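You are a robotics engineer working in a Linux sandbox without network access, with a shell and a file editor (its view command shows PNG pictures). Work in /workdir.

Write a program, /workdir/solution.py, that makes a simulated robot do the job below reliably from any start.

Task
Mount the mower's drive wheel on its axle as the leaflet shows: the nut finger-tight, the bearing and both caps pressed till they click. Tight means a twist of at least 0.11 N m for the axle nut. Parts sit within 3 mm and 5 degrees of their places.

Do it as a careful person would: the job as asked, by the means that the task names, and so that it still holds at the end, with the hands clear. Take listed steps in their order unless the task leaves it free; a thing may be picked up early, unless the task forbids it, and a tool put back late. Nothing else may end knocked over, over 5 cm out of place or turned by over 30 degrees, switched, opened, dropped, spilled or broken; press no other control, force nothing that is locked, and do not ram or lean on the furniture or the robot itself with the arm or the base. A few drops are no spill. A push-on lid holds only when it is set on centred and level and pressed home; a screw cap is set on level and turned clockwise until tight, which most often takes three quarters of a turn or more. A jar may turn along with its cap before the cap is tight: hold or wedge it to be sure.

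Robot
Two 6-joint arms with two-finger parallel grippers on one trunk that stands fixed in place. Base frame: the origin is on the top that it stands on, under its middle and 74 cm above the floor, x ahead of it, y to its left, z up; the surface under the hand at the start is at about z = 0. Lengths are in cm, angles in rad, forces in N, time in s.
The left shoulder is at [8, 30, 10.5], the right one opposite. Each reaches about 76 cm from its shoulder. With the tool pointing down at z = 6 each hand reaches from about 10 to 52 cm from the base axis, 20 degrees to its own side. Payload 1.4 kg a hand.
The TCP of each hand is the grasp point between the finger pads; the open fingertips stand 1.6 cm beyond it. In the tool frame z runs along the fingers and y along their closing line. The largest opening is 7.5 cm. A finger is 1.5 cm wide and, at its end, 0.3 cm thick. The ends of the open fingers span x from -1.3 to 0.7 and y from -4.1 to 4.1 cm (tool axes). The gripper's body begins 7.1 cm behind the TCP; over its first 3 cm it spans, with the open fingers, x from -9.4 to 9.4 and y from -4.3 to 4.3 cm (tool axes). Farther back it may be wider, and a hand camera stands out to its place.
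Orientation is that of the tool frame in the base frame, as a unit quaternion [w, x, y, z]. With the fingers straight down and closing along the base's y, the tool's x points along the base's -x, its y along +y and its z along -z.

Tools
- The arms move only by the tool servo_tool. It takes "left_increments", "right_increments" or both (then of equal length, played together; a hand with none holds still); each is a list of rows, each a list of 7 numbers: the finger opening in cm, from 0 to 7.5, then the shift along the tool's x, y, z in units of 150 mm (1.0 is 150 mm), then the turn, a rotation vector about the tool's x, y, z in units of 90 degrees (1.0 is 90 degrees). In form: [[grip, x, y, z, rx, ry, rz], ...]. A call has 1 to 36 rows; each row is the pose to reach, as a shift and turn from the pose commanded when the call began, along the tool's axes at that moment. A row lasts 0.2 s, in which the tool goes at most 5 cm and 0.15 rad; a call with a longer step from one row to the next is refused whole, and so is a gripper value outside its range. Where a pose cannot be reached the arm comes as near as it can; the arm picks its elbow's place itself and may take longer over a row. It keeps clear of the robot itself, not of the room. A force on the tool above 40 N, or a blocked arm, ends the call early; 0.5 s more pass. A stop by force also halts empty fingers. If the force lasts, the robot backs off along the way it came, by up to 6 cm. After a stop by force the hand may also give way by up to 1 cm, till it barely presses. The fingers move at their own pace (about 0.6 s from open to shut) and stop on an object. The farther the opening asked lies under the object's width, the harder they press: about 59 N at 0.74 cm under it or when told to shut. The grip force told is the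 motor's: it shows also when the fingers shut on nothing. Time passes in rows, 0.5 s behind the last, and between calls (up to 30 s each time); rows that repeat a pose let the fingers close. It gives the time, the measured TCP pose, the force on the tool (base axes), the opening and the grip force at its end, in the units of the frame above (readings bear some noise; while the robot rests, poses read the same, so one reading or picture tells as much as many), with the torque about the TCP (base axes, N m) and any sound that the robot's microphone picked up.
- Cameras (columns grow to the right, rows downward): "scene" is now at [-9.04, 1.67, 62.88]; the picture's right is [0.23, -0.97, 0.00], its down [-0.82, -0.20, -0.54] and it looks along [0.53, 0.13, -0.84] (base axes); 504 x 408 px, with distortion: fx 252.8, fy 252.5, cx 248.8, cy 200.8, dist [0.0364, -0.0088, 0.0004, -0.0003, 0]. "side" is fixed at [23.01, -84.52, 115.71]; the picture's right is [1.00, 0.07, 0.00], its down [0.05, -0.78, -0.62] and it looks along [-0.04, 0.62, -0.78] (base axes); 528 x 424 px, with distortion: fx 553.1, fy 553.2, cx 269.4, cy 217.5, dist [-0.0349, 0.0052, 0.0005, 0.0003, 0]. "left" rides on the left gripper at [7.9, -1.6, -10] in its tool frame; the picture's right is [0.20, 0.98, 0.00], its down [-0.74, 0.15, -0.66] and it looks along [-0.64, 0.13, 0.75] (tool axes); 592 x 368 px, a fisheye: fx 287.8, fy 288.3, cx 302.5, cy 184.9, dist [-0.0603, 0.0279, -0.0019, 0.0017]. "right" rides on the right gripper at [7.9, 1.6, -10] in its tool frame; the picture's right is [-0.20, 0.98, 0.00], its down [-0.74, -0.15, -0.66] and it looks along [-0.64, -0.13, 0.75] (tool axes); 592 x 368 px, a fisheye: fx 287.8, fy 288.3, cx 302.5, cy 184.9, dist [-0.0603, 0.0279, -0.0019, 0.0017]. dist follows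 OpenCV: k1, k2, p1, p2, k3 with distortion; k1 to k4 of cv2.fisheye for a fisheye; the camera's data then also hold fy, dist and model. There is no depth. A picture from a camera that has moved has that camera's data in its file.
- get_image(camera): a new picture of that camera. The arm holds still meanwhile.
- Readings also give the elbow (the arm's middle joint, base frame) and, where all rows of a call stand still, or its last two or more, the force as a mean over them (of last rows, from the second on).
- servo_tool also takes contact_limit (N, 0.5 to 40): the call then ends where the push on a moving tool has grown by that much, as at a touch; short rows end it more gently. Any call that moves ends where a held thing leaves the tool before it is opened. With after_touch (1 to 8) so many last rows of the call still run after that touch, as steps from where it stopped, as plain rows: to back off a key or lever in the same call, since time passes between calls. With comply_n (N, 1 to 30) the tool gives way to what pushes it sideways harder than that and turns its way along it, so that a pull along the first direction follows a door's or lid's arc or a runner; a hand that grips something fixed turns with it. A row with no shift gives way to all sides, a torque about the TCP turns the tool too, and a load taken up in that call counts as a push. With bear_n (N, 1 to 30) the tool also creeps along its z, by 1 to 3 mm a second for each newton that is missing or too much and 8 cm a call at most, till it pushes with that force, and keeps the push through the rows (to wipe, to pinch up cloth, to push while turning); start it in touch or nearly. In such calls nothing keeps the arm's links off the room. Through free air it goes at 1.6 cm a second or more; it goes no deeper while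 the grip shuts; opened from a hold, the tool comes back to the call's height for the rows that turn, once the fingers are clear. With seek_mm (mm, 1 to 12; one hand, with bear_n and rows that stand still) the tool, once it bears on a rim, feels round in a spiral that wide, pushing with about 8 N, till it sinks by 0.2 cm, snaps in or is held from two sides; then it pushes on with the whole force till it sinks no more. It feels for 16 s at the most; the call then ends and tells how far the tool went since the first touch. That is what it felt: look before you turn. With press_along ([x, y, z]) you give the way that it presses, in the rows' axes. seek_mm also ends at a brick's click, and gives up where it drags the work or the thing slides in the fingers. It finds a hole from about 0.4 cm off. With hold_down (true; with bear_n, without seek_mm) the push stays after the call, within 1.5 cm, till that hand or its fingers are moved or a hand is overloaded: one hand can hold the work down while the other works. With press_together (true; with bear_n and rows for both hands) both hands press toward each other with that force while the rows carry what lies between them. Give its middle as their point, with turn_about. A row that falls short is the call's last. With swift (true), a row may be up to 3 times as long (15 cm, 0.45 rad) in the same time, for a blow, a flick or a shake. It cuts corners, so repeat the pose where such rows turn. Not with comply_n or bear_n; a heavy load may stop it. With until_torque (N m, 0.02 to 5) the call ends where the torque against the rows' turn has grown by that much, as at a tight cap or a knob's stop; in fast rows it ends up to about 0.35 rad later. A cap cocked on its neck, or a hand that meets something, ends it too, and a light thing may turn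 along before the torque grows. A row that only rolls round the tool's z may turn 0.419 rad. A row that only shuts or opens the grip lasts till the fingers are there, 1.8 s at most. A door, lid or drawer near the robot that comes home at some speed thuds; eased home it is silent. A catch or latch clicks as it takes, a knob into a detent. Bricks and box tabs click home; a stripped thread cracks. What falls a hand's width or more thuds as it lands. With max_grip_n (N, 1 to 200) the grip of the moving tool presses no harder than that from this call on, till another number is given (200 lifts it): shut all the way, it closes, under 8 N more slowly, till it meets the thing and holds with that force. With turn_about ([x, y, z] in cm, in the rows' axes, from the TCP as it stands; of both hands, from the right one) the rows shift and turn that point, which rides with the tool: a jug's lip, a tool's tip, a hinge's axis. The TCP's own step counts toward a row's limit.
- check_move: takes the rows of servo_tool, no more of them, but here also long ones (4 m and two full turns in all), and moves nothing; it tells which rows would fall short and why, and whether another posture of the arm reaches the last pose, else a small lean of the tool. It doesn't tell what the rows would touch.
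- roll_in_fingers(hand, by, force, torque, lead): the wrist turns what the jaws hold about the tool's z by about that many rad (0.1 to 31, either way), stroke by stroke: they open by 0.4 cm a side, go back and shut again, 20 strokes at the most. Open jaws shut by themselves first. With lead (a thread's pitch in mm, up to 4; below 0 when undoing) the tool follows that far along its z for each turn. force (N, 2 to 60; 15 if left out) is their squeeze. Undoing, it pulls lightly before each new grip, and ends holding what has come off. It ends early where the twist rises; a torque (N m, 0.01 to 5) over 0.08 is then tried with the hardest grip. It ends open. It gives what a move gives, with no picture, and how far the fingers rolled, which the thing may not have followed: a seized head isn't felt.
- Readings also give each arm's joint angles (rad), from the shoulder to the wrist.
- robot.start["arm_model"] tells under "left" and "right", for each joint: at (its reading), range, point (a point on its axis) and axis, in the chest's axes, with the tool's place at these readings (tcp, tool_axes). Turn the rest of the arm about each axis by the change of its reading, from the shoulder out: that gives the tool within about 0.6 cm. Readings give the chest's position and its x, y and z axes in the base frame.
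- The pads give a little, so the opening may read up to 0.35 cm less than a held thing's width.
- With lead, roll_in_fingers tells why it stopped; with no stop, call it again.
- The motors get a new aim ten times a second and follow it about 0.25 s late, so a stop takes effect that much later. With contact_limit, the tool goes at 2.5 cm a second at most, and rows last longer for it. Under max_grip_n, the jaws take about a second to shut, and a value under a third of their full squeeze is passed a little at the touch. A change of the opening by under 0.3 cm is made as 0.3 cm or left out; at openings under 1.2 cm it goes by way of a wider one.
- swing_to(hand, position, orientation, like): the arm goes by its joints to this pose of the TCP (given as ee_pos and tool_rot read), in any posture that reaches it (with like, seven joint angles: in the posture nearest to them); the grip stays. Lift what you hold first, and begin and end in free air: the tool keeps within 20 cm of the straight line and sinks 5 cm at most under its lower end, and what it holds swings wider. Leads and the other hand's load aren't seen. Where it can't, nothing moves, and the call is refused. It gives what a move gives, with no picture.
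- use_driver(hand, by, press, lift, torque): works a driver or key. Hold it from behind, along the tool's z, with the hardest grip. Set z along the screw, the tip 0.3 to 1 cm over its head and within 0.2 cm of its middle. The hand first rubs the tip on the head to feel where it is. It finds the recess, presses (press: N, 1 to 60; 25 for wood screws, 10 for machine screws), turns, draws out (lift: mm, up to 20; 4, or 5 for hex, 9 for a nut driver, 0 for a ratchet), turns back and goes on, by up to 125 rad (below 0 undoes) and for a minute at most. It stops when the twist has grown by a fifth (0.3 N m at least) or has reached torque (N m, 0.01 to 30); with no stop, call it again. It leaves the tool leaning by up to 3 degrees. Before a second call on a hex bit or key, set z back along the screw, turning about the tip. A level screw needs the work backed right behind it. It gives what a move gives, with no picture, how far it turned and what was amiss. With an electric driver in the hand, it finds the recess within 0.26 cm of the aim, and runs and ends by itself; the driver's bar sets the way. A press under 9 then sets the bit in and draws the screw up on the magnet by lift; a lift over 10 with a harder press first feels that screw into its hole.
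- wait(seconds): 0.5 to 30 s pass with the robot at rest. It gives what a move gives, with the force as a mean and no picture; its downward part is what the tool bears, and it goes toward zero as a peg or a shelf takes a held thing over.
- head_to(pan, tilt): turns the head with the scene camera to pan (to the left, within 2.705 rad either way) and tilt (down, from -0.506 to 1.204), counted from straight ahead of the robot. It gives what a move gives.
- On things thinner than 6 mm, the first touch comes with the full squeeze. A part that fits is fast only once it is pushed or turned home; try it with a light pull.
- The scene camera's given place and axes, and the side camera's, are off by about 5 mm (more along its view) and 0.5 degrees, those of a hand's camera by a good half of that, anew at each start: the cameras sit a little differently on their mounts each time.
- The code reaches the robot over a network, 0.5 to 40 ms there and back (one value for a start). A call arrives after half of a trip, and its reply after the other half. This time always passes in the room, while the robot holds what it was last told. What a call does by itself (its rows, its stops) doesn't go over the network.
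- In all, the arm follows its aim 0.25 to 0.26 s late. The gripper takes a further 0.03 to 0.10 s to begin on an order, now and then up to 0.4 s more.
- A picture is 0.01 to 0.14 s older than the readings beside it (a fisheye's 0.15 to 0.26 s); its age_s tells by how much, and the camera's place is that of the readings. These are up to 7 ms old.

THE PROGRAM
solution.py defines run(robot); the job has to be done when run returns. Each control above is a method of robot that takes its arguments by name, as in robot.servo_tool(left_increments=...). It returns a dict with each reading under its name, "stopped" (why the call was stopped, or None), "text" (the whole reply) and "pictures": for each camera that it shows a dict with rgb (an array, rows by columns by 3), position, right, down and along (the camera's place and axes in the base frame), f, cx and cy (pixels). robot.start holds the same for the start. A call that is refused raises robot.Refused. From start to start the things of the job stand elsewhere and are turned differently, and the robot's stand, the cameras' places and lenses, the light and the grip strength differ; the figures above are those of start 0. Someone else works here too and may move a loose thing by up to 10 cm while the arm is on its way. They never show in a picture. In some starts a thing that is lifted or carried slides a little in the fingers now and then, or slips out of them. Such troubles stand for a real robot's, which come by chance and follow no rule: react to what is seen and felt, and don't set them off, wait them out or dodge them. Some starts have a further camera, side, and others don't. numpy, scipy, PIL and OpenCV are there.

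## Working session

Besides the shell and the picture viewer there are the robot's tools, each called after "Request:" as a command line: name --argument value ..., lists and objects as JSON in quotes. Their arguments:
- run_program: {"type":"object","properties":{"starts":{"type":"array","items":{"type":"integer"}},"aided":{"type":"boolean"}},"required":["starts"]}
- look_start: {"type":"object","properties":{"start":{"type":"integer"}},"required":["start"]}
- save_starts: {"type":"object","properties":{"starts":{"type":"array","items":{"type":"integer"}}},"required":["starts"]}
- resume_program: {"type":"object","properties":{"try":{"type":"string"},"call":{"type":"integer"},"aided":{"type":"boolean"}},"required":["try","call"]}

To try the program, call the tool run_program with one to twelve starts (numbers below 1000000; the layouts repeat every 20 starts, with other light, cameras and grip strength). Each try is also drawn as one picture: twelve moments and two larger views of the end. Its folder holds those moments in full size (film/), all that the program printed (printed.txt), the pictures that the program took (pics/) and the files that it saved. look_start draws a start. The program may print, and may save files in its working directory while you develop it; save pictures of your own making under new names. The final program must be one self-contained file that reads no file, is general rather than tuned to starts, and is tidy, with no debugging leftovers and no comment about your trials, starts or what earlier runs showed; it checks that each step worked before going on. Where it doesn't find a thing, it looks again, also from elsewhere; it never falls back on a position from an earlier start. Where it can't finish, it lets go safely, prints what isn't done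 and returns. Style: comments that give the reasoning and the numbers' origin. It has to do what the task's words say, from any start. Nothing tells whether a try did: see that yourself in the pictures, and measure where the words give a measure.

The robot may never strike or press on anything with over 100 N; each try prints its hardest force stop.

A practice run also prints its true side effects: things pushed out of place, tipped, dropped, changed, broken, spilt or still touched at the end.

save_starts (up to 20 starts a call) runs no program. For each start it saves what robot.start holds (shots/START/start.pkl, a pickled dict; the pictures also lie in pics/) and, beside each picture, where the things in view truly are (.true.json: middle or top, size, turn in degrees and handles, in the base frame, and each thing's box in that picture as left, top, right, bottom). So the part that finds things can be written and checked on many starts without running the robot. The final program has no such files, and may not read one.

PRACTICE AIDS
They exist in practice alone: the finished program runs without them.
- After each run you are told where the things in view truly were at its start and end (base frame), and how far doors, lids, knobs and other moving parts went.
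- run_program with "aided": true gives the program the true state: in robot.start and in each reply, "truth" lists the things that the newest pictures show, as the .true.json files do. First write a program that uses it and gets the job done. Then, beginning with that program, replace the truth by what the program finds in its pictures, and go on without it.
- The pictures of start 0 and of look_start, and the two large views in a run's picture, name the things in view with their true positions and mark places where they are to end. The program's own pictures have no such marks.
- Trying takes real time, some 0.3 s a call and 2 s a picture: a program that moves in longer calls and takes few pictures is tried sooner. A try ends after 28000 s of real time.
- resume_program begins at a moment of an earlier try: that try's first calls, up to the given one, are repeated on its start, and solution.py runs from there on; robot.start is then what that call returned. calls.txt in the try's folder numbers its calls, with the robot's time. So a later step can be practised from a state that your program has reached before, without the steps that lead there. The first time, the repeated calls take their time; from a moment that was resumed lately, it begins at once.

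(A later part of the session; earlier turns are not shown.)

Request:
resume_program --try "013_start3" --call 165 --aided true

```text
start 3: the program ran to its end; ended at 272 s after 43 calls; force stops 0; side effects: none; picture: runs/014_start3/film.png
truly, at the start (base frame, cm): dust shield middle [35.9, -6.4, 0.8], turned 139.0 degrees; pinion gear middle [20.0, -0.7, 0.7], turned 26.0 degrees; drive wheel middle [37.2, 36.6, 2.2], turned 100.0 degrees; pinion cap middle [25.2, 10.6, 0.5], turned 125.0 degrees; wheel bearing middle [27.0, -22.4, 0.6], turned -172.0 degrees; axle nut middle [26.3, -36.9, 0.6], turned 123.0 degrees; hub cap middle [37.4, -27.9, 1.5], turned 105.0 degrees; carburetor middle [40.7, -49.5, 2.6], turned -102.0 degrees; insulator block middle [30.7, -49.3, 0.7], turned -82.0 degrees; hank of rope middle [69.0, -33.0, 4.4], turned -84.0 degrees; wheel leaflet middle [64.4, 10.0, 13.3], turned -95.0 degrees; carburetor gasket middle [37.0, -60.0, 1.5], turned -90.0 degrees; spacer plate middle [43.5, -60.0, 1.6], turned -90.0 degrees; gasket stand middle [37.0, -60.0, 0.7], turned -90.0 degrees; port gasket middle [30.5, -60.0, 1.5], turned -90.0 degrees; paint can middle [66.0, 64.0, 7.9], turned -70.0 degrees
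truly, at the end (base frame, cm): dust shield middle [31.5, 16.0, 3.1], turned -88.0 degrees; pinion gear middle [36.5, 16.0, 3.3], turned 76.0 degrees; drive wheel middle [31.5, 16.0, 4.9], turned 66.0 degrees; pinion cap middle [36.5, 16.0, 4.5], turned -160.0 degrees; wheel bearing middle [27.0, -22.4, 0.6], turned -172.0 degrees; axle nut middle [26.3, -36.9, 0.6], turned 123.0 degrees; hub cap middle [37.4, -27.9, 1.5], turned 105.0 degrees; insulator block middle [30.7, -49.3, 0.7], turned -82.0 degrees; port gasket middle [30.5, -60.0, 1.5], turned -90.0 degrees; carburetor gasket middle [37.0, -60.0, 1.5], turned -90.0 degrees; gasket stand middle [37.0, -60.0, 0.7], turned -90.0 degrees; carburetor middle [40.7, -49.5, 2.6], turned -102.0 degrees; wheel leaflet middle [64.4, 10.0, 13.3], turned -95.0 degrees; spacer plate middle [43.5, -60.0, 1.6], turned -90.0 degrees
```

```bash
cd /workdir; cat $(ls -d runs/* | tail -1)/log.txt | cut -c1-230 | grep -v fingers
```

```text
[165 223s] fetch drive wheel [17.4 15.2 16.2 18.  20.3 23.4]
[165 223s]   travel left 24 [[37.0, 36.6, 9.0]]
[167 226s]   fit 1 pic 1 drive wheel: share 0.97 seen 0.92 [ 37.35  36.78  -0.15   0.45  -0.37 100.94]
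[167 226s] calibrate left [2.9 0.5 2.8 0.3 2.1 3.7 3.2 2.8 2.8 1.9 1.6 2.3] dq [-1.3  -0.2  -0.37 -0.05 -1.78  3.69  0.57] foot [-0.04  0.   -0.44] [ 0.21 -0.51] mount [ 0.33 -0.14 -0.37] [-0.16  0.13  0.19] last [37.247 36.714  1
[169 229s]   settled 1 [-0.04 -0.02  0.06  0.04  0.19  0.03] lag [ 0.5  4.2  6.5 -4.7 -1.6  0.1]
[170 229s]   fit 2 pic 2 drive wheel: share 0.94 seen 0.90 [ 37.39  36.7   -0.17   0.32  -0.27 114.17]
[170 229s] calibrate left [0.6 2.9 0.3 2.2 3.7 3.2 2.8 2.8 2.  1.7 2.7 3. ] dq [-1.3  -0.05 -0.23 -0.21 -1.81  3.7   0.55] foot [-0.03  0.   -0.38] [ 0.15 -0.64] mount [ 0.34 -0.14 -0.37] [-0.16  0.12  0.19] last [37.224 36.67   2
[171 230s]   settled 0 [-0.02 -0.01  0.    0.05  0.19  0.05] lag [ 0.5  4.2  6.5 -4.7 -1.6  0.1]
[173 233s]   settled 1 [-0.    0.02  0.02  0.03  0.29  0.05] lag [-0.3 10.7  4.4 -5.1 -1.9  0.2]
[175 234s]   load moved [-0.08 -0.04 -0.1   0.2  -0.4  -2.72] opening 4.72
[175 234s]   fit 3 pic 3 held drive wheel: share 0.81 seen 0.88 [ 37.32  36.62  -0.11   0.55  -0.07 117.63]
[177 236s]   load moved [-0.05 -0.14 -0.13 -0.29  0.25  2.97] opening 4.03
[177 236s]   fit 4 pic 4 held drive wheel: share 0.82 seen 0.80 [ 36.84  36.59   1.53   1.97   0.93 120.45]
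[177 236s] TRUTH drive wheel [36.8, 36.6, 3.8] 100.0 2 [1.3, 6.3]
[177 236s] == saved wheel_held at call 177 real 174
[177 236s]   travel left 45 [[32.4, 35.6, 15.5], [29.7, 17.0, 19.0], [31.3, 16.1, 15.3]]
[181 243s]   settled 2 [ 0.04 -0.04 -0.05  0.5  -0.21 -0.03] lag [  1.1  -5.9 -26.1   7.5   8.6  -1.6]
[182 243s]   load moved [-0.01 -0.04 -0.04  0.01 -0.01  1.98] opening 4.03
[182 243s]   fit 5 pic 5 held drive wheel: share 0.86 seen 0.82 [31.93 16.02  9.43  0.39 -0.33 92.55]
[182 243s]   seat moved [ 0.  0.  0.  0.  0. -0.]
[182 243s]   fit 6 pic 5 seat: share 0.00 seen 0.00 [31.82 15.96  0.    0.    0.    0.52]
[184 245s]   settled 1 [ 0.07 -0.   -0.07  0.17 -0.35  0.21] lag [  0.9 -11.9 -14.3   3.1  -0.2  -5.8]
[185 245s]   load moved [-0.01 -0.02 -0.02 -0.06 -0.01  1.57] opening 4.03
[185 245s]   fit 7 pic 6 held drive wheel: share 0.86 seen 0.82 [31.9  15.93  8.9   0.38 -0.02 92.33]
[185 245s]   seat moved [ 0.  0.  0.  0.  0. -0.]
[185 245s]   fit 8 pic 6 seat: share 0.00 seen 0.00 [31.82 15.96  0.    0.    0.    0.52]
[185 245s] TRUTH drive wheel [31.5, 16.0, 11.2] 68.0 0 [8.9, 13.5]
[185 245s] == saved wheel_hover at call 185 real 185
[186 246s]   lower 5.87 at [-0.01 -0.13  5.93  0.02 -0.35  0.25] F [1.4, -0.7, -3.4]
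[187 247s]   lower 5.62 at [ 0.06 -0.07  5.66  0.24 -0.41  0.14] F [1.4, -0.9, -3.1]
[188 249s]   lower 5.22 at [ 0.11 -0.02  5.17  0.44 -0.58  0.15] F [2.5, -0.9, -3.0]
[189 250s]   lower 4.82 at [-0.   -0.05  4.73  0.35 -0.46 -0.08] F [2.3, -1.4, -3.6]
[190 252s]   lower 4.42 at [ 0.03  0.02  4.29  0.43 -0.59 -0.07] F [2.7, 0.0, -3.3]
[191 253s]   lower 4.02 at [-0.03 -0.01  3.99  0.35 -0.46 -0.08] F [2.7, -0.7, -2.9]
[192 255s]   lower 3.62 at [ 0.02  0.03  3.53  0.44 -0.59 -0.07] F [3.3, -2.1, -2.9]
[193 256s]   lower 3.22 at [-0.03 -0.07  3.18  0.24 -0.43 -0.08] F [2.0, -0.8, -3.4]
[194 258s]   lower 2.82 at [-0.08 -0.05  2.82  0.13 -0.41 -0.19] F [2.4, -0.6, -3.1]
[195 258s] TRUTH drive wheel [31.4, 16.0, 8.0] 66.0 0 [5.7, 10.3]
[196 259s]   lower 2.20 at [-0.05 -0.09  2.16  0.02 -0.38 -0.08] F [3.7, -1.3, -3.5]
[197 261s]   lower 1.70 at [-0.1  -0.13  1.64 -0.09 -0.35 -0.08] F [2.9, -2.1, -2.6]
[198 262s]   lower 1.20 at [-0.14 -0.11  1.16 -0.18 -0.22 -0.2 ] F [3.9, -0.6, -3.4]
[199 263s]   lower 0.80 at [-0.12 -0.11  0.73 -0.3  -0.19 -0.23] F [2.7, -1.4, -2.8]
[200 265s]   lower 0.40 at [-0.11 -0.17  0.51 -0.4  -0.16 -0.09] F [3.0, -1.5, -2.7]
[201 266s]   lower 0.00 at [-0.11 -0.17  0.13 -0.49 -0.02 -0.1 ] F [3.6, -0.8, -2.9]
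[202 266s]   lower -0.40 at [-0.12 -0.17 -0.17 -0.61 -0.   -0.24] F [2.2, -0.5, -1.7]
[203 267s]   lower -0.80 at [-0.14 -0.17 -0.32 -0.61 -0.   -0.24] F [2.8, -1.3, -0.7]
[204 268s]   lower -1.20 at [-0.16 -0.17 -0.34 -0.6  -0.   -0.24] F [3.9, -1.0, 5.3]
[205 268s] TRUTH drive wheel [31.5, 16.0, 4.9] 66.0 1 [2.6, 7.2]
[208 272s] TRUTH drive wheel [31.5, 16.0, 4.9] 66.0 0 [2.7, 7.1]
[208 272s] == saved wheel_on at call 208 real 215
```

```bash
cd /workdir && ls && wc -l src/*.py && cat src/a_geometry.py src/b_things.py
```

```text
build.py
dev
pics
runs
shots
solution.py
src
start0
  230 src/a_geometry.py
  142 src/b_things.py
  237 src/c_arm.py
   78 src/d_room.py
  267 src/f_job.py
  954 total
import cv2
import numpy as np
from scipy.optimize import least_squares
from scipy.spatial.transform import Rotation

# ---------------------------------------------------------------- poses (4 x 4 matrices, cm)

UP = np.array([0., 0., 1.])
inv = np.linalg.inv
norm = np.linalg.norm
rad = np.radians


class Trouble(Exception):
    """A step did not work; the text says what was seen."""


def frame(shift=(0, 0, 0), turn=(0, 0, 0)):
    """Pose from a shift and a rotation vector; both may be stacked."""
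    shift, turn = np.broadcast_arrays(np.asarray(shift, float), np.asarray(turn, float))
    T = np.zeros(shift.shape[:-1] + (4, 4))
    T[..., :3, :3] = Rotation.from_rotvec(turn.reshape(-1, 3).copy()).as_matrix().reshape(shift.shape + (3,))
    T[..., :3, 3] = shift
    T[..., 3, 3] = 1
    return T


def twist(T):
    """Shift and rotation vector of a pose: the inverse of frame()."""
    turn = Rotation.from_matrix(T[..., :3, :3].reshape(-1, 3, 3)).as_rotvec()
    return np.concatenate([T[..., :3, 3], turn.reshape(T.shape[:-2] + (3,))], -1)


def nudge(x):
    return frame(x[..., :3], x[..., 3:])


def put(T, points):
    """Points carried by a pose (or by each of a stack of poses)."""
    return points @ T[..., :3, :3].swapaxes(-1, -2) + T[..., None, :3, 3]


def flat(x, y, yaw=0., z=0.):
    return frame((x, y, z), yaw * UP)


def raised(T, height):
    return frame(np.multiply.outer(height, UP)) @ T


def yaw_of(T):
    return np.arctan2(T[..., 1, 0], T[..., 0, 0])


def wrap(angle):
    return (angle + np.pi) % (2 * np.pi) - np.pi


def ring(radius, z, count=16):
    a = np.arange(count) * 2 * np.pi / count
    return np.c_[radius * np.cos(a), radius * np.sin(a), np.full(count, z)]


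# ---------------------------------------------------------------- cameras

class Camera:
    """One picture with its lens and the pose it was taken from."""

    def __init__(self, picture):
        self.rgb = picture['rgb'].astype(np.float32)
        self.pose = frame(picture['position'], Rotation.from_matrix(
            np.array([picture['right'], picture['down'], picture['along']]).T).as_rotvec())
        self.focal = np.array([picture['f'], picture.get('fy', picture['f'])])
        self.centre = np.array([picture['cx'], picture['cy']])
        self.dist = np.array(picture['dist'])
        self.fisheye = picture['model'] == 'fisheye'
        self.hidden = np.zeros(self.rgb.shape[:2], np.uint8)

    def project(self, points):
        X = (points - self.pose[:3, 3]) @ self.pose[:3, :3]
        k = self.dist
        if self.fisheye:
            r = np.hypot(X[..., 0], X[..., 1]) + 1e-9
            t = np.minimum(np.arctan2(r, X[..., 2]), 1.5)
            xy = X[..., :2] * (t * np.polyval([*k[::-1], 1], t * t) / r)[..., None]
        else:
            x, y = np.moveaxis(X[..., :2] / np.maximum(X[..., 2:], 1e-3), -1, 0)
            r2 = np.minimum(x * x + y * y, 4)
            d = np.polyval([k[4], k[1], k[0], 1], r2)
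            xy = np.stack([x * d + 2 * k[2] * x * y + k[3] * (r2 + 2 * x * x),
                           y * d + k[2] * (r2 + 2 * y * y) + 2 * k[3] * x * y], -1)
        return xy * self.focal + self.centre

    def eye(self, T):
        """Where the camera is, in the frame of a thing."""
        return (inv(T) @ self.pose)[:3, 3]

    def hide(self, bodies):
        """Marks the pixels that convex bodies (lists of points) cover."""
        for points in bodies:
            uv = np.clip(self.project(points), -3000, 3000)
            cv2.fillConvexPoly(self.hidden, cv2.convexHull(uv.round().astype(np.int32)), 1)

    def sees(self, uv):
        rows, columns = self.hidden.shape
        u, v = np.moveaxis(uv.round().astype(int), -1, 0)
        inside = (u > 3) & (u < columns - 4) & (v > 3) & (v < rows - 4)
        if self.fisheye:                     # the lens's circle ends 60 degrees off its axis
            inside &= norm((uv - self.centre) / self.focal, axis=-1) < 0.97
        return inside & (self.hidden[v.clip(0, rows - 1), u.clip(0, columns - 1)] == 0)


def sample(image, uv, how=cv2.INTER_LINEAR):
    uv = uv.astype(np.float32)
    return cv2.remap(image, uv[..., 0], uv[..., 1], how, borderMode=cv2.BORDER_REPLICATE)


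# ---------------------------------------------------------------- edge models
# A model is a table of edge points: place, tangent, outward direction, and the colour by which
# the inside outshines the outside (all zero: any change of colour counts).

LIGHT = np.full(3, 1 / 3)
DARK = -LIGHT
RED = np.array([1, -.7, -.3])
ORANGE = np.array([1., 0, -1])
BRASS = np.array([.2, .8, -1])
GREY = np.array([-1., 0, 1])
ANY = np.zeros(3)


def arc(radius, z, colour, count, middle=0., half=np.pi, at=(0, 0)):
    a = middle + half * (2 * (np.arange(count) + .5) / count - 1)
    out = np.c_[np.cos(a), np.sin(a), 0 * a]
    return np.c_[radius * out + (*at, z), np.cross(UP, out), out, np.tile(colour, (count, 1))]


def edge(a, b, out, colour, count):
    a, b = np.array(a, float), np.array(b, float)
    points = a + np.outer((np.arange(count) + .5) / count, b - a)
    return np.c_[points, np.tile(np.r_[(b - a) / norm(b - a), out, colour], (count, 1))]


def flanks(radius, z0, z1, eye, colour, count, at=(0, 0)):
    """The two sides of an upright cylinder as seen from the eye."""
    way = eye[:2] - at
    half = np.arccos(min(radius / norm(way), .99))
    sides = []
    for a in np.arctan2(way[1], way[0]) + np.array([-half, half]):
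        out = np.array([np.cos(a), np.sin(a), 0])
        sides.append(edge(radius * out + (*at, z0), radius * out + (*at, z1), out, colour, count))
    return np.concatenate(sides)


def near(radius, z, eye, colour, count, half=1.3):
    return arc(radius, z, colour, count, np.arctan2(eye[1], eye[0]), half)


def far(radius, z, eye, colour, count, half=1.4):
    return near(radius, z, -eye, colour, count, half)


def image_edges(cam, T, model):
    """Pixel, unit tangent and outward unit normal of each model point."""
    uv = cam.project(put(T, model[:, :3]))
    along = cam.project(put(T, model[:, :3] + .01 * model[:, 3:6])) - uv
    out = cam.project(put(T, model[:, :3] + .01 * model[:, 6:9])) - uv
    along /= norm(along, axis=1, keepdims=True) + 1e-12
    normal = np.c_[along[:, 1], -along[:, 0]]
    return uv, along, normal * np.sign((normal * out).sum(1, keepdims=True))


def contrast(step, colour):
    """How strongly a step in colour (last axis) speaks for edges of these colours."""
    return np.where(colour.any(-1), (step * colour).sum(-1), norm(step, axis=-1) / 1.7)


def measure(cam, T, model, reach):
    """Finds each model edge within `reach` pixels, to a fraction of a pixel."""
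    uv, along, normal = image_edges(cam, T, model)
    s = np.arange(-reach - 1, reach + 1.01, .5)
    line = uv[:, None] + s[:, None] * normal[:, None]
    profile = sum(sample(cam.rgb, line + k * along[:, None], cv2.INTER_CUBIC) for k in (-.8, 0, .8)) / 3
    step = contrast(profile[:, :-2] - profile[:, 2:], model[:, None, 9:])
    mid = step[:, 1:-1]
    peaks = np.where((mid >= step[:, :-2]) & (mid >= step[:, 2:]), mid * np.exp(-.5 * (s[2:-2] / reach) ** 2), -1)
    best, each = peaks.argmax(1), np.arange(len(model))
    a, b, c = (step[each, best + k] for k in range(3))
    offset = s[best + 2] + .25 * (a - c) / np.minimum(a - 2 * b + c, -1e-6)
    seen = cam.sees(uv)
    return uv + offset[:, None] * normal, normal, seen, seen & (peaks.max(1) > 0) & (b > 2)


def scan(cam, T, model, shifts, blur=1.2):
    """The best of many shifts (base frame) of a model, with its mean edge strength (0 to 1)."""
    smooth = cv2.GaussianBlur(cam.rgb, (0, 0), blur)
    _, _, normal = image_edges(cam, T, model)
    uv = cam.project(put(T, model[:, :3]) + shifts[:, None])
    step = sample(smooth, uv - .5 * normal) - sample(smooth, uv + .5 * normal)
    strength = np.tanh(contrast(step, model[:, 9:]) / 5) * cam.sees(uv)
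    score = strength.mean(1)
    return score.max(), frame(shifts[score.argmax()]) @ T


def lattice(reach, step, heights=(0.,)):
    a = np.arange(-reach, reach + 1e-6, step)
    return np.stack(np.meshgrid(a, a, heights), -1).reshape(-1, 3)


class Fit:
    """A model laid on a picture. `spread` says how far each of the six coordinates may give."""

    def __init__(self, cam, edges, T, spread, reaches=(4, 3, 2, 1.5)):
        x, stiffness = np.zeros(6), np.diag(1 / np.asarray(spread, float) ** 2)
        steps = nudge(1e-4 * np.r_[np.zeros((1, 6)), np.eye(6)])
        for reach in reaches:
            model = edges(cam.eye(T @ nudge(x)))
            found, normal, seen, good = measure(cam, T @ nudge(x), model, reach)
            for _ in range(3):
                self.pose = T @ nudge(x)
                misses = ((cam.project(put(self.pose @ steps, model[:, :3])) - found) * normal).sum(-1)
                miss, slope = misses[0], (misses[1:] - misses[0]).T / 1e-4
                # Edges are good to half a pixel; those that miss by more count less and less.
                weight = good / (1 + (3 * miss / reach) ** 2) / .5
                self.slope, self.miss = slope * weight[:, None], miss * weight
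                x = x - np.linalg.solve(self.slope.T @ self.slope + stiffness,
                                        self.slope.T @ self.miss + stiffness @ x)
        self.agree = good & (np.abs(miss) < .8)
        self.seen = seen.mean()
        self.share = self.agree.sum() / max(seen.sum(), 1)
        self.points = put(self.pose, model[:, :3])  # DBG


# ---------------------------------------------------------------- the things of the job
# All sizes were measured from pictures of the parts. Each thing's frame stands on its underside,
# on its axis; the base's x runs from the axle to the drive shaft.

BOARD_TOP = 1.8
ARM_TOP = BOARD_TOP + .48            # the red arm that carries axle and shaft
AXLE_TOP = BOARD_TOP + 6.72
SHAFT_TOP = BOARD_TOP + 2.59
SHAFT_X = 5.0
BOARD_X, BOARD_Y = (-3.994, 8.354), (-12.948, 9.382)


def base_edges(eye):
    (x0, x1), (y0, y1), z, shaft = BOARD_X, BOARD_Y, BOARD_TOP, (SHAFT_X, 0)
    rows = [edge((x0, y0, z), (x0, y1, z), (-1, 0, 0), LIGHT, 30), edge((x1, y0, z), (x1, y1, z), (1, 0, 0), LIGHT, 30),
            edge((x0, y0, z), (x1, y0, z), (0, -1, 0), LIGHT, 16), edge((x0, y1, z), (x1, y1, z), (0, 1, 0), LIGHT, 16),
            arc(2.0, ARM_TOP, RED, 20, np.pi, np.pi / 2), arc(2.4, ARM_TOP, RED, 20, 0, np.pi / 2, shaft),
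            flanks(.6, ARM_TOP + .5, AXLE_TOP - 1.6, eye, ANY, 8), axle_tip_edges(eye),
            flanks(.58, ARM_TOP + .3, SHAFT_TOP - .3, eye, ANY, 5, shaft)]
    rows += [arc(.394, z + .07, (-1, 0, .6), 12, at=(x, y)) for x in (-2.91, 7.27) for y in (-11.87, 8.304)]
    # The lever's detent holes lie on a circle round the shaft.
    rows += [arc(.323, z, DARK, 12, at=(SHAFT_X + 8.6 * np.cos(a), 8.6 * np.sin(a)))
             for a in rad([-73.9, -83.9, -111.9, -121.9, -131.9])]
    return np.concatenate(rows)


def axle_tip_edges(eye):
    return np.concatenate([arc(.4, AXLE_TOP, ANY, 16), flanks(.5, AXLE_TOP - .9, AXLE_TOP - .3, eye, ANY, 3)])


def shield_edges(eye):
    return np.concatenate([arc(7.2, .2, GREY + DARK, 60), arc(.665, .2, LIGHT - GREY, 16, at=(SHAFT_X, 0)),
                           arc(.652, 1.59, DARK, 14), near(1.21, 1.59, eye, LIGHT, 16), near(1.21, .2, eye, DARK, 16)])


def gear_edges(eye):
    rows = [arc(.6, 1.4, DARK, 16)]
    for a in np.arange(13) * 2 * np.pi / 13:
        out, side = np.array([np.cos(a), np.sin(a), 0]), np.array([-np.sin(a), np.cos(a), 0])
        rows += [edge(1.15 * out + s * .192 * side + 1.4 * UP, 1.45 * out + s * .125 * side + 1.4 * UP, s * side, ANY, 2)
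                 for s in (-1, 1)]
        rows.append(arc(1.5, 1.4, ANY, 1, a))
    return np.concatenate(rows)


def pinion_cap_edges(eye):
    return np.concatenate([far(.935, .87, eye, ORANGE, 16), near(.935, 0, eye, ORANGE, 16, 1.4),
                           flanks(.935, .2, .7, eye, ORANGE, 3)])


def wheel_edges(eye):
    return np.concatenate([arc(7.275, 4.21, LIGHT, 48), far(6.84, 4.21, eye, DARK, 30, 2.), arc(2.1, 4.4, ANY, 24),
                           arc(1.44, 4.4, DARK, 20), far(.642, 3.5, eye, DARK, 10, 1.5), near(2.51, 3.485, eye, ANY, 12),
                           near(2.51, 2.9, eye, ANY, 12), near(2.1, 3.485, eye, ANY, 12)])


def bearing_edges(eye):
    return np.concatenate([far(1.59, 1.14, eye, ANY, 24, 1.7), near(1.59, 1.08, eye, ANY, 16), arc(1.177, 1.2, DARK, 24),
                           arc(.849, 1.2, LIGHT, 20), arc(.63, 1.2, ANY, 16), near(1.37, 0, eye, ANY, 10, 1.)])


def nut_edges(eye):
    rows = [arc(.52, 1.2, DARK, 14), near(1.09, .15, eye, BRASS, 16, 1.7)]
    for a in np.arange(6) * np.pi / 3:
        out, side = np.array([np.cos(a), np.sin(a), 0]), np.array([-np.sin(a), np.cos(a), 0])
        middle = .824 * out + 1.15 * UP
        rows.append(edge(middle - .38 * side, middle + .38 * side, out, ANY, 3))
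    return np.concatenate(rows)


def hub_cap_edges(eye):
    return np.concatenate([far(2.47, 2.66, eye, RED, 24), near(2.47, 0, eye, RED, 24, 1.4),
                           flanks(2.47, .4, 2.2, eye, RED, 8)])


class Part:
    def __init__(self, name, edges, shape, repeat, width, tips, seat):
        self.name, self.edges = name, edges
        self.shape = shape                   # stacked cylinders: (radius, from z, to z)
        self.repeat = repeat                 # turn after which it looks the same (0: round)
        self.width, self.tips = width, tips  # width where it is gripped, height of the fingertips there
        self.opening = min(7.5, width + 2.2)
        self.seat = seat                     # height of its underside when mounted
        self.radius, self.height = max(s[0] for s in shape), max(s[2] for s in shape)

    def bodies(self, T, margin=0.):
        return [put(T, np.r_[ring(r + margin, z0, 24), ring(r + margin, z1, 24)]) for r, z0, z1 in self.shape]


SHIELD = Part('dust shield', shield_edges, [(7.2, 0, .2), (1.21, .2, 1.6)], 2 * np.pi, 2.42, .45, ARM_TOP)
GEAR = Part('pinion gear', gear_edges, [(1.5, 0, 1.4)], 2 * np.pi / 13, 2.6, .35, 2.58)
PINION_CAP = Part('pinion cap', pinion_cap_edges, [(.95, 0, 1.)], 0, 1.9, .25, 4.0)
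WHEEL = Part('drive wheel', wheel_edges, [(9.9, 0, 4.4)], 0, 4.2, 3.6, 2.9)
BEARING = Part('wheel bearing', bearing_edges, [(1.59, 0, 1.2)], 0, 3.1, .6, 6.3)
NUT = Part('axle nut', nut_edges, [(1.09, 0, 1.2)], np.pi / 3, 1.65, .35, 7.4)
HUB_CAP = Part('hub cap', hub_cap_edges, [(2.5, 0, 2.9)], 0, 5.0, 1.2, 6.4)
PARTS = [SHIELD, GEAR, PINION_CAP, WHEEL, BEARING, NUT, HUB_CAP]      # in the leaflet's order

# ---------------------------------------------------------------- the gripper (tool frame)

TIP = 1.55                           # the fingertips stand this far beyond the TCP
# Cuts through a finger: z, least x, greatest x, thickness outward from its pad.
FINGER_CUTS = [(TIP, -.6, .65, .3), (-1.3, -3.3, .65, .8), (-3.6, -5.6, .7, 1.75), (-6.5, -9.6, .7, 3.9)]
FINGER_COLOUR = np.array([-1., -.1, .4])


def finger_edges(opening):
    rows = []
    for s in (-1, 1):
        def at(x, y, z):
            return x, s * (opening / 2 + y), z
        rows += [edge(at(.6, .295, 1.3), at(.6, .634, -.6), (0, s, 0), FINGER_COLOUR, 10),
                 edge(at(.6, .788, -1.3), at(.6, 1.742, -3.6), (0, s, 0), FINGER_COLOUR, 12),
                 edge(at(-.65, -.042, 1.3), at(-3.4, .113, -1.5), (0, -s, 0), FINGER_COLOUR, 14),
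                 edge(at(.5, 0, TIP), at(-.3, 0, TIP), (0, -s, 0), FINGER_COLOUR, 5),
                 edge(at(.6, .06, 1.512), at(.6, .2, 1.512), UP, FINGER_COLOUR, 3)]
    return np.concatenate(rows)


def slab(cut0, cut1, step):
    """Points on the sides of a body between two rectangles (z, x0, x1, y0, y1)."""
    points = []
    for z, x0, x1, y0, y1 in np.linspace(cut0, cut1, 2 + int(abs(cut1[0] - cut0[0]) / step)):
        xs, ys = (np.linspace(a, b, 2 + int(abs(b - a) / step)) for a, b in ((x0, x1), (y0, y1)))
        points += [(x, y, z) for x in xs for y in (y0, y1)] + [(x, y, z) for x in (x0, x1) for y in ys[1:-1]]
    return np.array(points)


def finger_bodies(opening, margin=0.):
    bodies = []
    for s in (-1, 1):
        cuts = [(z + margin, x0 - margin, x1 + margin, s * (opening / 2 - margin), s * (opening / 2 + y + margin))
                for z, x0, x1, y in FINGER_CUTS]
        bodies += [slab(a, b, 1.1) for a, b in zip(cuts, cuts[1:])]
    return bodies


PALM = slab((-7., -9.6, 1., -5.5, 5.5), (-10., -9.6, 1., -5.5, 5.5), 2.5)
WRIST = np.r_[slab((-7.1, 1., 9.4, -4.3, 4.3), (-10., 1., 9.4, -4.3, 4.3), 3.1),      # with the camera
              slab((-14., -8.4, 0., -4., 4.), (-24., -8.4, 0., -4., 4.), 5.1)]
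```

```bash
cd /workdir && cat src/c_arm.py src/d_room.py
```

```text
# ---------------------------------------------------------------- an arm

DOWN = frame(turn=(0, np.pi, 0))     # fingers down, the hand camera on the robot's side
JOINTS = [0, 1, 3, 4, 5, 6]          # the third of the seven readings is no joint
ROW_UNITS = np.array([15.] * 3 + [np.pi / 2] * 3)
MOUNTS = {'left': frame((7.84, -1.635, -10.09), (-.5987, -.487, 1.3041)),
          'right': frame((7.84, 1.635, -10.09), (-.5139, -.632, 1.6901))}
STIFFNESS = 7.5                      # N for each cm that the command lies under what the tool touches
# How far the real arm may differ from its readings: six joint offsets, the shoulder's sag with
# reach, the place and tilt of its foot, and the place and turn of the camera on its mount.
ERROR_SPREAD = np.r_[[rad(2.5)] * 6, rad(.5), [.2] * 3, rad([.3, .3, .01]), .25, .2, .33, [rad(.3)] * 3]
# What that model leaves unexplained in one picture.
VIEW_SPREAD = np.r_[[.04] * 3, [rad(.12)] * 3]


class Place:
    """Where a thing rests. `spread` is the trust in the first guess (x, y, yaw)."""

    def __init__(self, x, y, yaw=0., z=0., spread=(3., 3., 3.)):
        self.guess, self.spread = np.array([x, y, yaw], float), np.array(spread)
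        self.at, self.z = self.guess.copy(), z

    @property
    def pose(self):
        return flat(*self.at, self.z)


class Arm:
    """Moves by true poses: what the camera has seen corrects what the motors read."""

    def __init__(self, job, side, start):
        self.job, self.side = job, side
        model, chest = start['arm_model'][side], np.array(start['chest position'])
        self.rest, self.range = np.array(model['at'])[JOINTS], np.array(model['range'])[JOINTS]
        self.points, self.axes = np.array(model['point'])[JOINTS] + chest, np.array(model['axis'])[JOINTS]
        self.axes /= norm(self.axes, axis=1, keepdims=True)
        self.screws = np.zeros((6, 4, 4))
        self.screws[:, :3, :3] = np.cross(np.eye(3), self.axes[:, None])
        self.screws[:, :3, 3] = np.cross(self.points, self.axes)
        self.tool = frame(chest + model['tcp'], Rotation.from_matrix(np.transpose(model['tool_axes'])).as_rotvec())
        self.foot = self.points[0, :2]
        self.error, self.views = np.zeros(len(ERROR_SPREAD)), []
        self.grip = 7.5
        self.load, self.hold = None, None            # the part in the fingers and its pose in the tool frame
        self.aim = self.angles                       # joint angles of the commanded pose
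        self.lag = np.zeros(6)                       # how far the command must lead for the joints to arrive

    # ---- readings

    def read(self, key):
        return self.job.reply[f'{self.side}_{key}']

    @property
    def reading(self):
        return frame(self.read('ee_pos'), Rotation.from_quat(np.roll(self.read('tool_rot'), -1)).as_rotvec())

    @property
    def angles(self):
        """Joint angles that fit the tool's place, which is read more finely than the joints."""
        return self.inverse(self.reading, np.array(self.read('joint angles'))[JOINTS], 3)[0]

    @property
    def pose(self):
        return self.true_pose(self.angles)

    # ---- kinematics

    def links(self, q):
        a = (q - self.rest)[..., None, None]
        T = np.eye(4) + np.sin(a) * self.screws + (1 - np.cos(a)) * (self.screws @ self.screws)
        for i in range(1, 6):
            T[..., i, :, :] = T[..., i - 1, :, :] @ T[..., i, :, :]
        return T

    def forward(self, q):
        return self.links(q)[..., 5, :, :] @ self.tool

    def inverse(self, T, q, rounds=20):
        """Damped Newton steps; gives the angles and by how many cm they miss the pose."""
        q = np.broadcast_to(q, T.shape[:-2] + (6,)).copy()
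        for _ in range(rounds):
            links = self.links(q)
            now = links[..., 5, :, :] @ self.tool
            miss = np.concatenate([T[..., :3, 3] - now[..., :3, 3], 20 * twist(T @ inv(now))[..., 3:]], -1)
            if np.abs(miss).max() < 1e-3:
                break
            axes = (links[..., :3, :3] @ self.axes[..., None])[..., 0]
            points = put(links, self.points[:, None])[..., 0, :]
            slope = np.concatenate([np.cross(axes, now[..., None, :3, 3] - points), 20 * axes], -1)
            step = np.linalg.solve(slope @ slope.swapaxes(-1, -2) + .3 * np.eye(6), slope @ miss[..., None])[..., 0]
            q += step / np.maximum(1, np.abs(step).max(-1, keepdims=True) / .4)
            q[..., 2] = q[..., 2].clip(.1, 2.75)     # keep the elbow up and bent
        return q, norm(miss, axis=-1)

    def offsets(self, q, error):
        offsets = np.broadcast_to(error[:6], q.shape).copy()
        offsets[..., 1] += error[6] * (q[..., 1] - .4)
        return offsets

    def true_pose(self, q, error=None):
        error = self.error if error is None else error
        foot = flat(*self.foot)
        return foot @ nudge(error[7:13]) @ inv(foot) @ self.forward(q + self.offsets(q, error))

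    def reach(self, T):
        """Angles that bring the real tool to these poses, and the room (rad) left to the joints' ends."""
        foot = flat(*self.foot)
        T = foot @ inv(nudge(self.error[7:13])) @ inv(foot) @ T
        wrist = put(T, np.array([[-4.4, 0, -16.5]]))[..., 0, :]          # where the last two axes cross
        bearing = self.bearing(wrist)
        q = np.broadcast_to([0, .6, 1.5, .9, np.pi / 2, 0], T.shape[:-2] + (6,)).copy()
        q[..., 0] = bearing * self.axes[0, 2]
        q[..., 5] = wrap(yaw_of(T @ DOWN) - bearing) * np.sign(self.axes[5, 2])
        q, miss = self.inverse(T, q)
        q = q - self.offsets(q - self.error[:6], self.error)
        room = np.minimum(q - self.range[:, 0], self.range[:, 1] - q).min(-1)
        return q, np.where(miss < .02, room, -1.)

    def bearing(self, points):
        return np.arctan2(points[..., 1] - self.foot[1], points[..., 0] - self.foot[0])

    # ---- pictures and calibration

    def look(self):
        """A picture from the hand, placed as truly as is known, with the gripper masked out."""
        cam = Camera(self.job.call('get_image', camera=self.side)['pictures'][self.side])
        cam.angles = self.inverse(cam.pose @ inv(MOUNTS[self.side]), self.angles, 3)[0]
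        cam.opening = self.read('opening')
        self.job.record(self, cam)  # DBG
        return self.placed(cam)

    def placed(self, cam):
        cam.tool = self.true_pose(cam.angles)
        cam.pose = cam.tool @ MOUNTS[self.side] @ nudge(self.error[13:])
        cam.hidden[:] = 0
        cam.hide(put(cam.tool, body) for body in finger_bodies(cam.opening, .1) + [PALM])
        return cam

    def learn(self, cam, fit, place):
        """Keeps what a fit says about a thing's pose before the camera (place None: the fingers)."""
        u, s, vt = np.linalg.svd(fit.slope, full_matrices=False)
        slope, miss = s[:, None] * vt, u.T @ fit.miss
        soften = inv(np.linalg.cholesky(np.eye(6) + slope @ np.diag(VIEW_SPREAD ** 2) @ slope.T))
        self.views.append((cam.angles, place, inv(fit.pose) @ cam.pose, soften @ slope, soften @ miss))

    def calibrate(self):
        """The arm's errors and the things' places that best explain all its pictures."""
        angles, owners, seen, slopes, misses = zip(*self.views)
        angles, seen, slopes, misses = map(np.array, (angles, seen, slopes, misses))
        places = list(dict.fromkeys(p for p in owners if p))
        index = np.array([places.index(p) if p else 0 for p in owners])
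        fingers = np.array([p is None for p in owners])[:, None, None]
        heights, n = np.array([p.z for p in places]), len(ERROR_SPREAD)
        guess = np.concatenate([np.zeros(n)] + [p.guess for p in places])
        spread = np.concatenate([ERROR_SPREAD] + [p.spread for p in places])

        def residuals(x):
            tools = self.true_pose(angles, x[:n])
            at = x[n:].reshape(-1, 3)
            things = np.where(fingers, tools, frame(np.c_[at[:, :2], heights], at[:, 2:] * UP)[index])
            off = twist(seen @ inv(tools @ MOUNTS[self.side] @ nudge(x[13:n])) @ things)
            return np.r_[((slopes @ off[..., None])[..., 0] + misses).ravel(), (x - guess) / spread]

        start = np.concatenate([self.error] + [p.at for p in places])
        result = least_squares(residuals, start, x_scale=spread, loss='soft_l1', f_scale=2.5, max_nfev=12)
        self.error = result.x[:n]
        for place, at in zip(places, result.x[n:].reshape(-1, 3)):
            place.at = at
        self.job.log('calibrate', self.side, np.round(norm(result.fun[:6 * len(angles)].reshape(-1, 6), axis=1), 1)[-12:], 'dq', np.round(np.degrees(self.error[:7]), 2), 'foot', np.round(self.error[7:10], 2), np.round(np.degrees(self.error[10:12]), 2), 'mount', np.round(self.error[13:16], 2), np.round(np.degrees(self.error[16:]), 2), 'last', np.round(places[index[-1]].at, 3))  # DBG

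    # ---- motion

    def send(self, path, rest=0, **options):
        """Commands a list of joint angles, one row each."""
        path = np.clip(np.r_[path, [path[-1]] * rest] if rest else path, self.range[:, 0] + .005, self.range[:, 1] - .005)
        for first in range(0, len(path), 22):        # 22 rows turn by less than half a circle
            piece = path[first:first + 22]
            rows = np.c_[np.full(len(piece), self.grip), twist(inv(self.forward(self.aim)) @ self.forward(piece)) / ROW_UNITS]
            reply = self.job.call('servo_tool', **{self.side + '_increments': rows.tolist()}, **options)
            self.aim = piece[-1]
            if reply['stopped']:
                self.aim = self.angles
                raise Trouble(f"the {self.side} arm was stopped: {reply['stopped']}")

    def follow(self, corners, speed=3., rest=0, **options):
        """Runs through these joint angles at up to `speed` cm a row, easing in and out."""
        corners = np.r_[[self.aim], np.reshape(corners, (-1, 6)) + self.lag]
        path = np.concatenate([np.linspace(a, b, 12, endpoint=False) for a, b in zip(corners, corners[1:])] + [corners[-1:]])
        poses = self.forward(path)
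        steps = twist(inv(poses[:-1]) @ poses[1:])
        rows = np.maximum(norm(steps[:, :3], axis=1) / speed, norm(steps[:, 3:], axis=1) / .12)
        length = np.r_[0, np.cumsum(rows + 1e-9)]
        count = int(np.ceil(length[-1])) + (2 if length[-1] > 1 else 0)
        pace = np.minimum(1, np.minimum(np.arange(count) + 1, count - np.arange(count)) * .4)
        when = np.cumsum(pace) / pace.sum() * length[-1]
        self.send(np.stack([np.interp(when, length, column) for column in path.T], 1), rest, **options)

    def line(self, goal, speed=1.5, rest=0, **options):
        """A straight move of the tool."""
        start = self.wanted
        way = twist(inv(start) @ goal)
        count = 1 + int(norm(way[:3]) + 10 * norm(way[3:]))
        q, room = self.reach(start @ nudge(np.linspace(0, way, count + 1)[1:]))
        if room.min() < -.03:
            raise Trouble(f'the {self.side} arm cannot reach {goal[:3, 3].round(1)}')
        self.follow(q, speed, rest, **options)

    def settle(self, goal, tolerance=.04, tries=8):
        """Comes to rest exactly at a pose.

        Friction leaves each joint up to 0.015 rad short, so the command is led on by what is
        still missing, until the tool is within `tolerance` sideways."""
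        q = self.reach(goal)[0]
        self.line(goal, .7, rest=1)
        for _ in range(tries):
            miss = twist(inv(self.pose) @ goal)
            if norm((goal[:3, :3] @ miss[:3]) * [1, 1, .4]) < tolerance and norm(miss[3:]) < rad(.6):
                break
            self.lag = self.lag + (.8 * (q - self.angles)).clip(-.02, .02)
            self.follow([q], rest=1)
        self.job.log('  settled', _, np.round(twist(inv(self.pose) @ goal) * [1, 1, 1, 57.3, 57.3, 57.3], 2), 'lag', np.round(self.lag * 1e3, 1))  # DBG

    @property
    def wanted(self):
        """The pose that the arm was last sent to."""
        return self.true_pose(self.aim - self.lag)

    def lift(self, rise):
        """Straight up from where the tool really is."""
        goal, self.lag = raised(self.pose, rise), np.zeros(6)
        self.line(goal, 1., rest=2)

    def fingers(self, opening, **options):
        self.grip = float(np.clip(opening, 0, 7.5))
        self.send(np.array([self.aim] * 3), **options)


# ---------------------------------------------------------------- room to move

CELL = .25
MAP_CORNER, MAP_SHAPE = np.array([-30., -95.]), (480, 760)


def cells(points):
    i, j = np.moveaxis(((points[..., :2] - MAP_CORNER) / CELL).round().astype(int), -1, 0)
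    return i.clip(0, MAP_SHAPE[0] - 1), j.clip(0, MAP_SHAPE[1] - 1)


def paint(heights, points):
    """Raises a height map to the top of a convex body."""
    patch = np.zeros(MAP_SHAPE, np.uint8)
    cv2.fillConvexPoly(patch, cv2.convexHull(np.transpose(cells(points)[::-1]).astype(np.int32)), 1)
    np.maximum(heights, patch * np.float32(points[:, 2].max()), out=heights)


def swollen(heights, margin):
    """The same things, wider and higher by a margin; the bare bench stays as it is."""
    size = 2 * int(round(margin / CELL)) + 1
    wide = cv2.dilate(heights, cv2.getStructuringElement(cv2.MORPH_ELLIPSE, (size, size)))
    return np.where(wide > 0, wide + margin, 0)


def overlap(heights, poses, points):
    """How deep (cm) the points reach into the height map, for each pose."""
    P = put(poses, points)
    return (heights[cells(P)] - P[..., 2]).max(-1).clip(0, 8)


def hand_points(opening, load=None, hold=None):
    bodies = finger_bodies(opening) + [PALM, WRIST]
    if load:
        bodies += [put(hold, ring(r * share, z0, 6 + int(4 * r))) for r, z0, _ in load.shape for share in (.5, .75, 1)]
    return np.concatenate(bodies)


def leaned(T, bearing, lean):
    """The tool tipped so that its fingers point away from the arm's foot."""
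    axis = np.stack([np.sin(bearing), -np.cos(bearing), 0 * bearing], -1)
    T = np.broadcast_to(T, np.shape(lean) + (4, 4))
    return frame(T[..., :3, 3], axis * np.asarray(lean)[..., None]) @ frame(-T[..., :3, 3]) @ T


def travel(arm, goal, heights):
    """To a pose in free air, by the route that best keeps clear: up, drawn in, round, out and down."""
    first, (last, room) = arm.aim - arm.lag, arm.reach(goal)
    if room < 0:
        raise Trouble(f'the {arm.side} arm cannot reach {goal[:3, 3].round(1)}')
    levels, radii, leans = np.meshgrid([0, 8, 12, 15.5, 19, 24], [99, 42, 34, 27, 21], rad([0, 8, 16, 25, 40, 55]), indexing='ij')
    vias = []
    for end in (arm.true_pose(first), goal):
        way = end[:2, 3] - arm.foot
        shift = np.concatenate([np.minimum(radii / norm(way) - 1, 0)[..., None] * way, (levels - end[2, 3]).clip(0)[..., None]], -1)
        q, room = arm.reach(leaned(frame(shift) @ end, arm.bearing(end[:3, 3]), leans))
        least = (room > .03).argmax(-1)[..., None]               # the least lean that reaches it
        vias.append(np.take_along_axis(q, least[..., None], -2)[(room > .03).any(-1), 0])
    points = hand_points(arm.grip, arm.load, arm.hold)
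    maps = [(swollen(heights, margin), weight) for margin, weight in ((.25, 60), (1.5, 8), (3., .7))]

    def cost(a, b, count):
        poses = arm.true_pose(np.linspace(*np.broadcast_arrays(a, b), count))
        length = norm(np.diff(poses[..., :3, 3], axis=0), axis=-1).sum(0) + 4 * norm(a - b, axis=-1)
        low = (1.5 - put(poses, points)[..., 2].min(-1)).clip(0)
        return length * (1 + (20 * low + sum(w * overlap(m, poses, points) for m, w in maps)).mean(0))

    out, back = cost(first, vias[0], 10), cost(vias[1], last, 10)
    routes = [(cost(first, last, 40), [last])]
    for i in np.argsort(out)[:14]:
        across = out[i] + cost(vias[0][i], vias[1], 20) + back
        routes.append((across.min(), [vias[0][i], vias[1][across.argmin()], last]))
    price, route = min(routes, key=lambda r: r[0])
    arm.job.log('  travel', arm.side, round(price), [np.round(arm.true_pose(q)[:3, 3], 1).tolist() for q in route])  # DBG
    arm.lag = np.zeros(6)
    arm.follow(route, 2.5 if arm.load else 3.5, rest=2)
```

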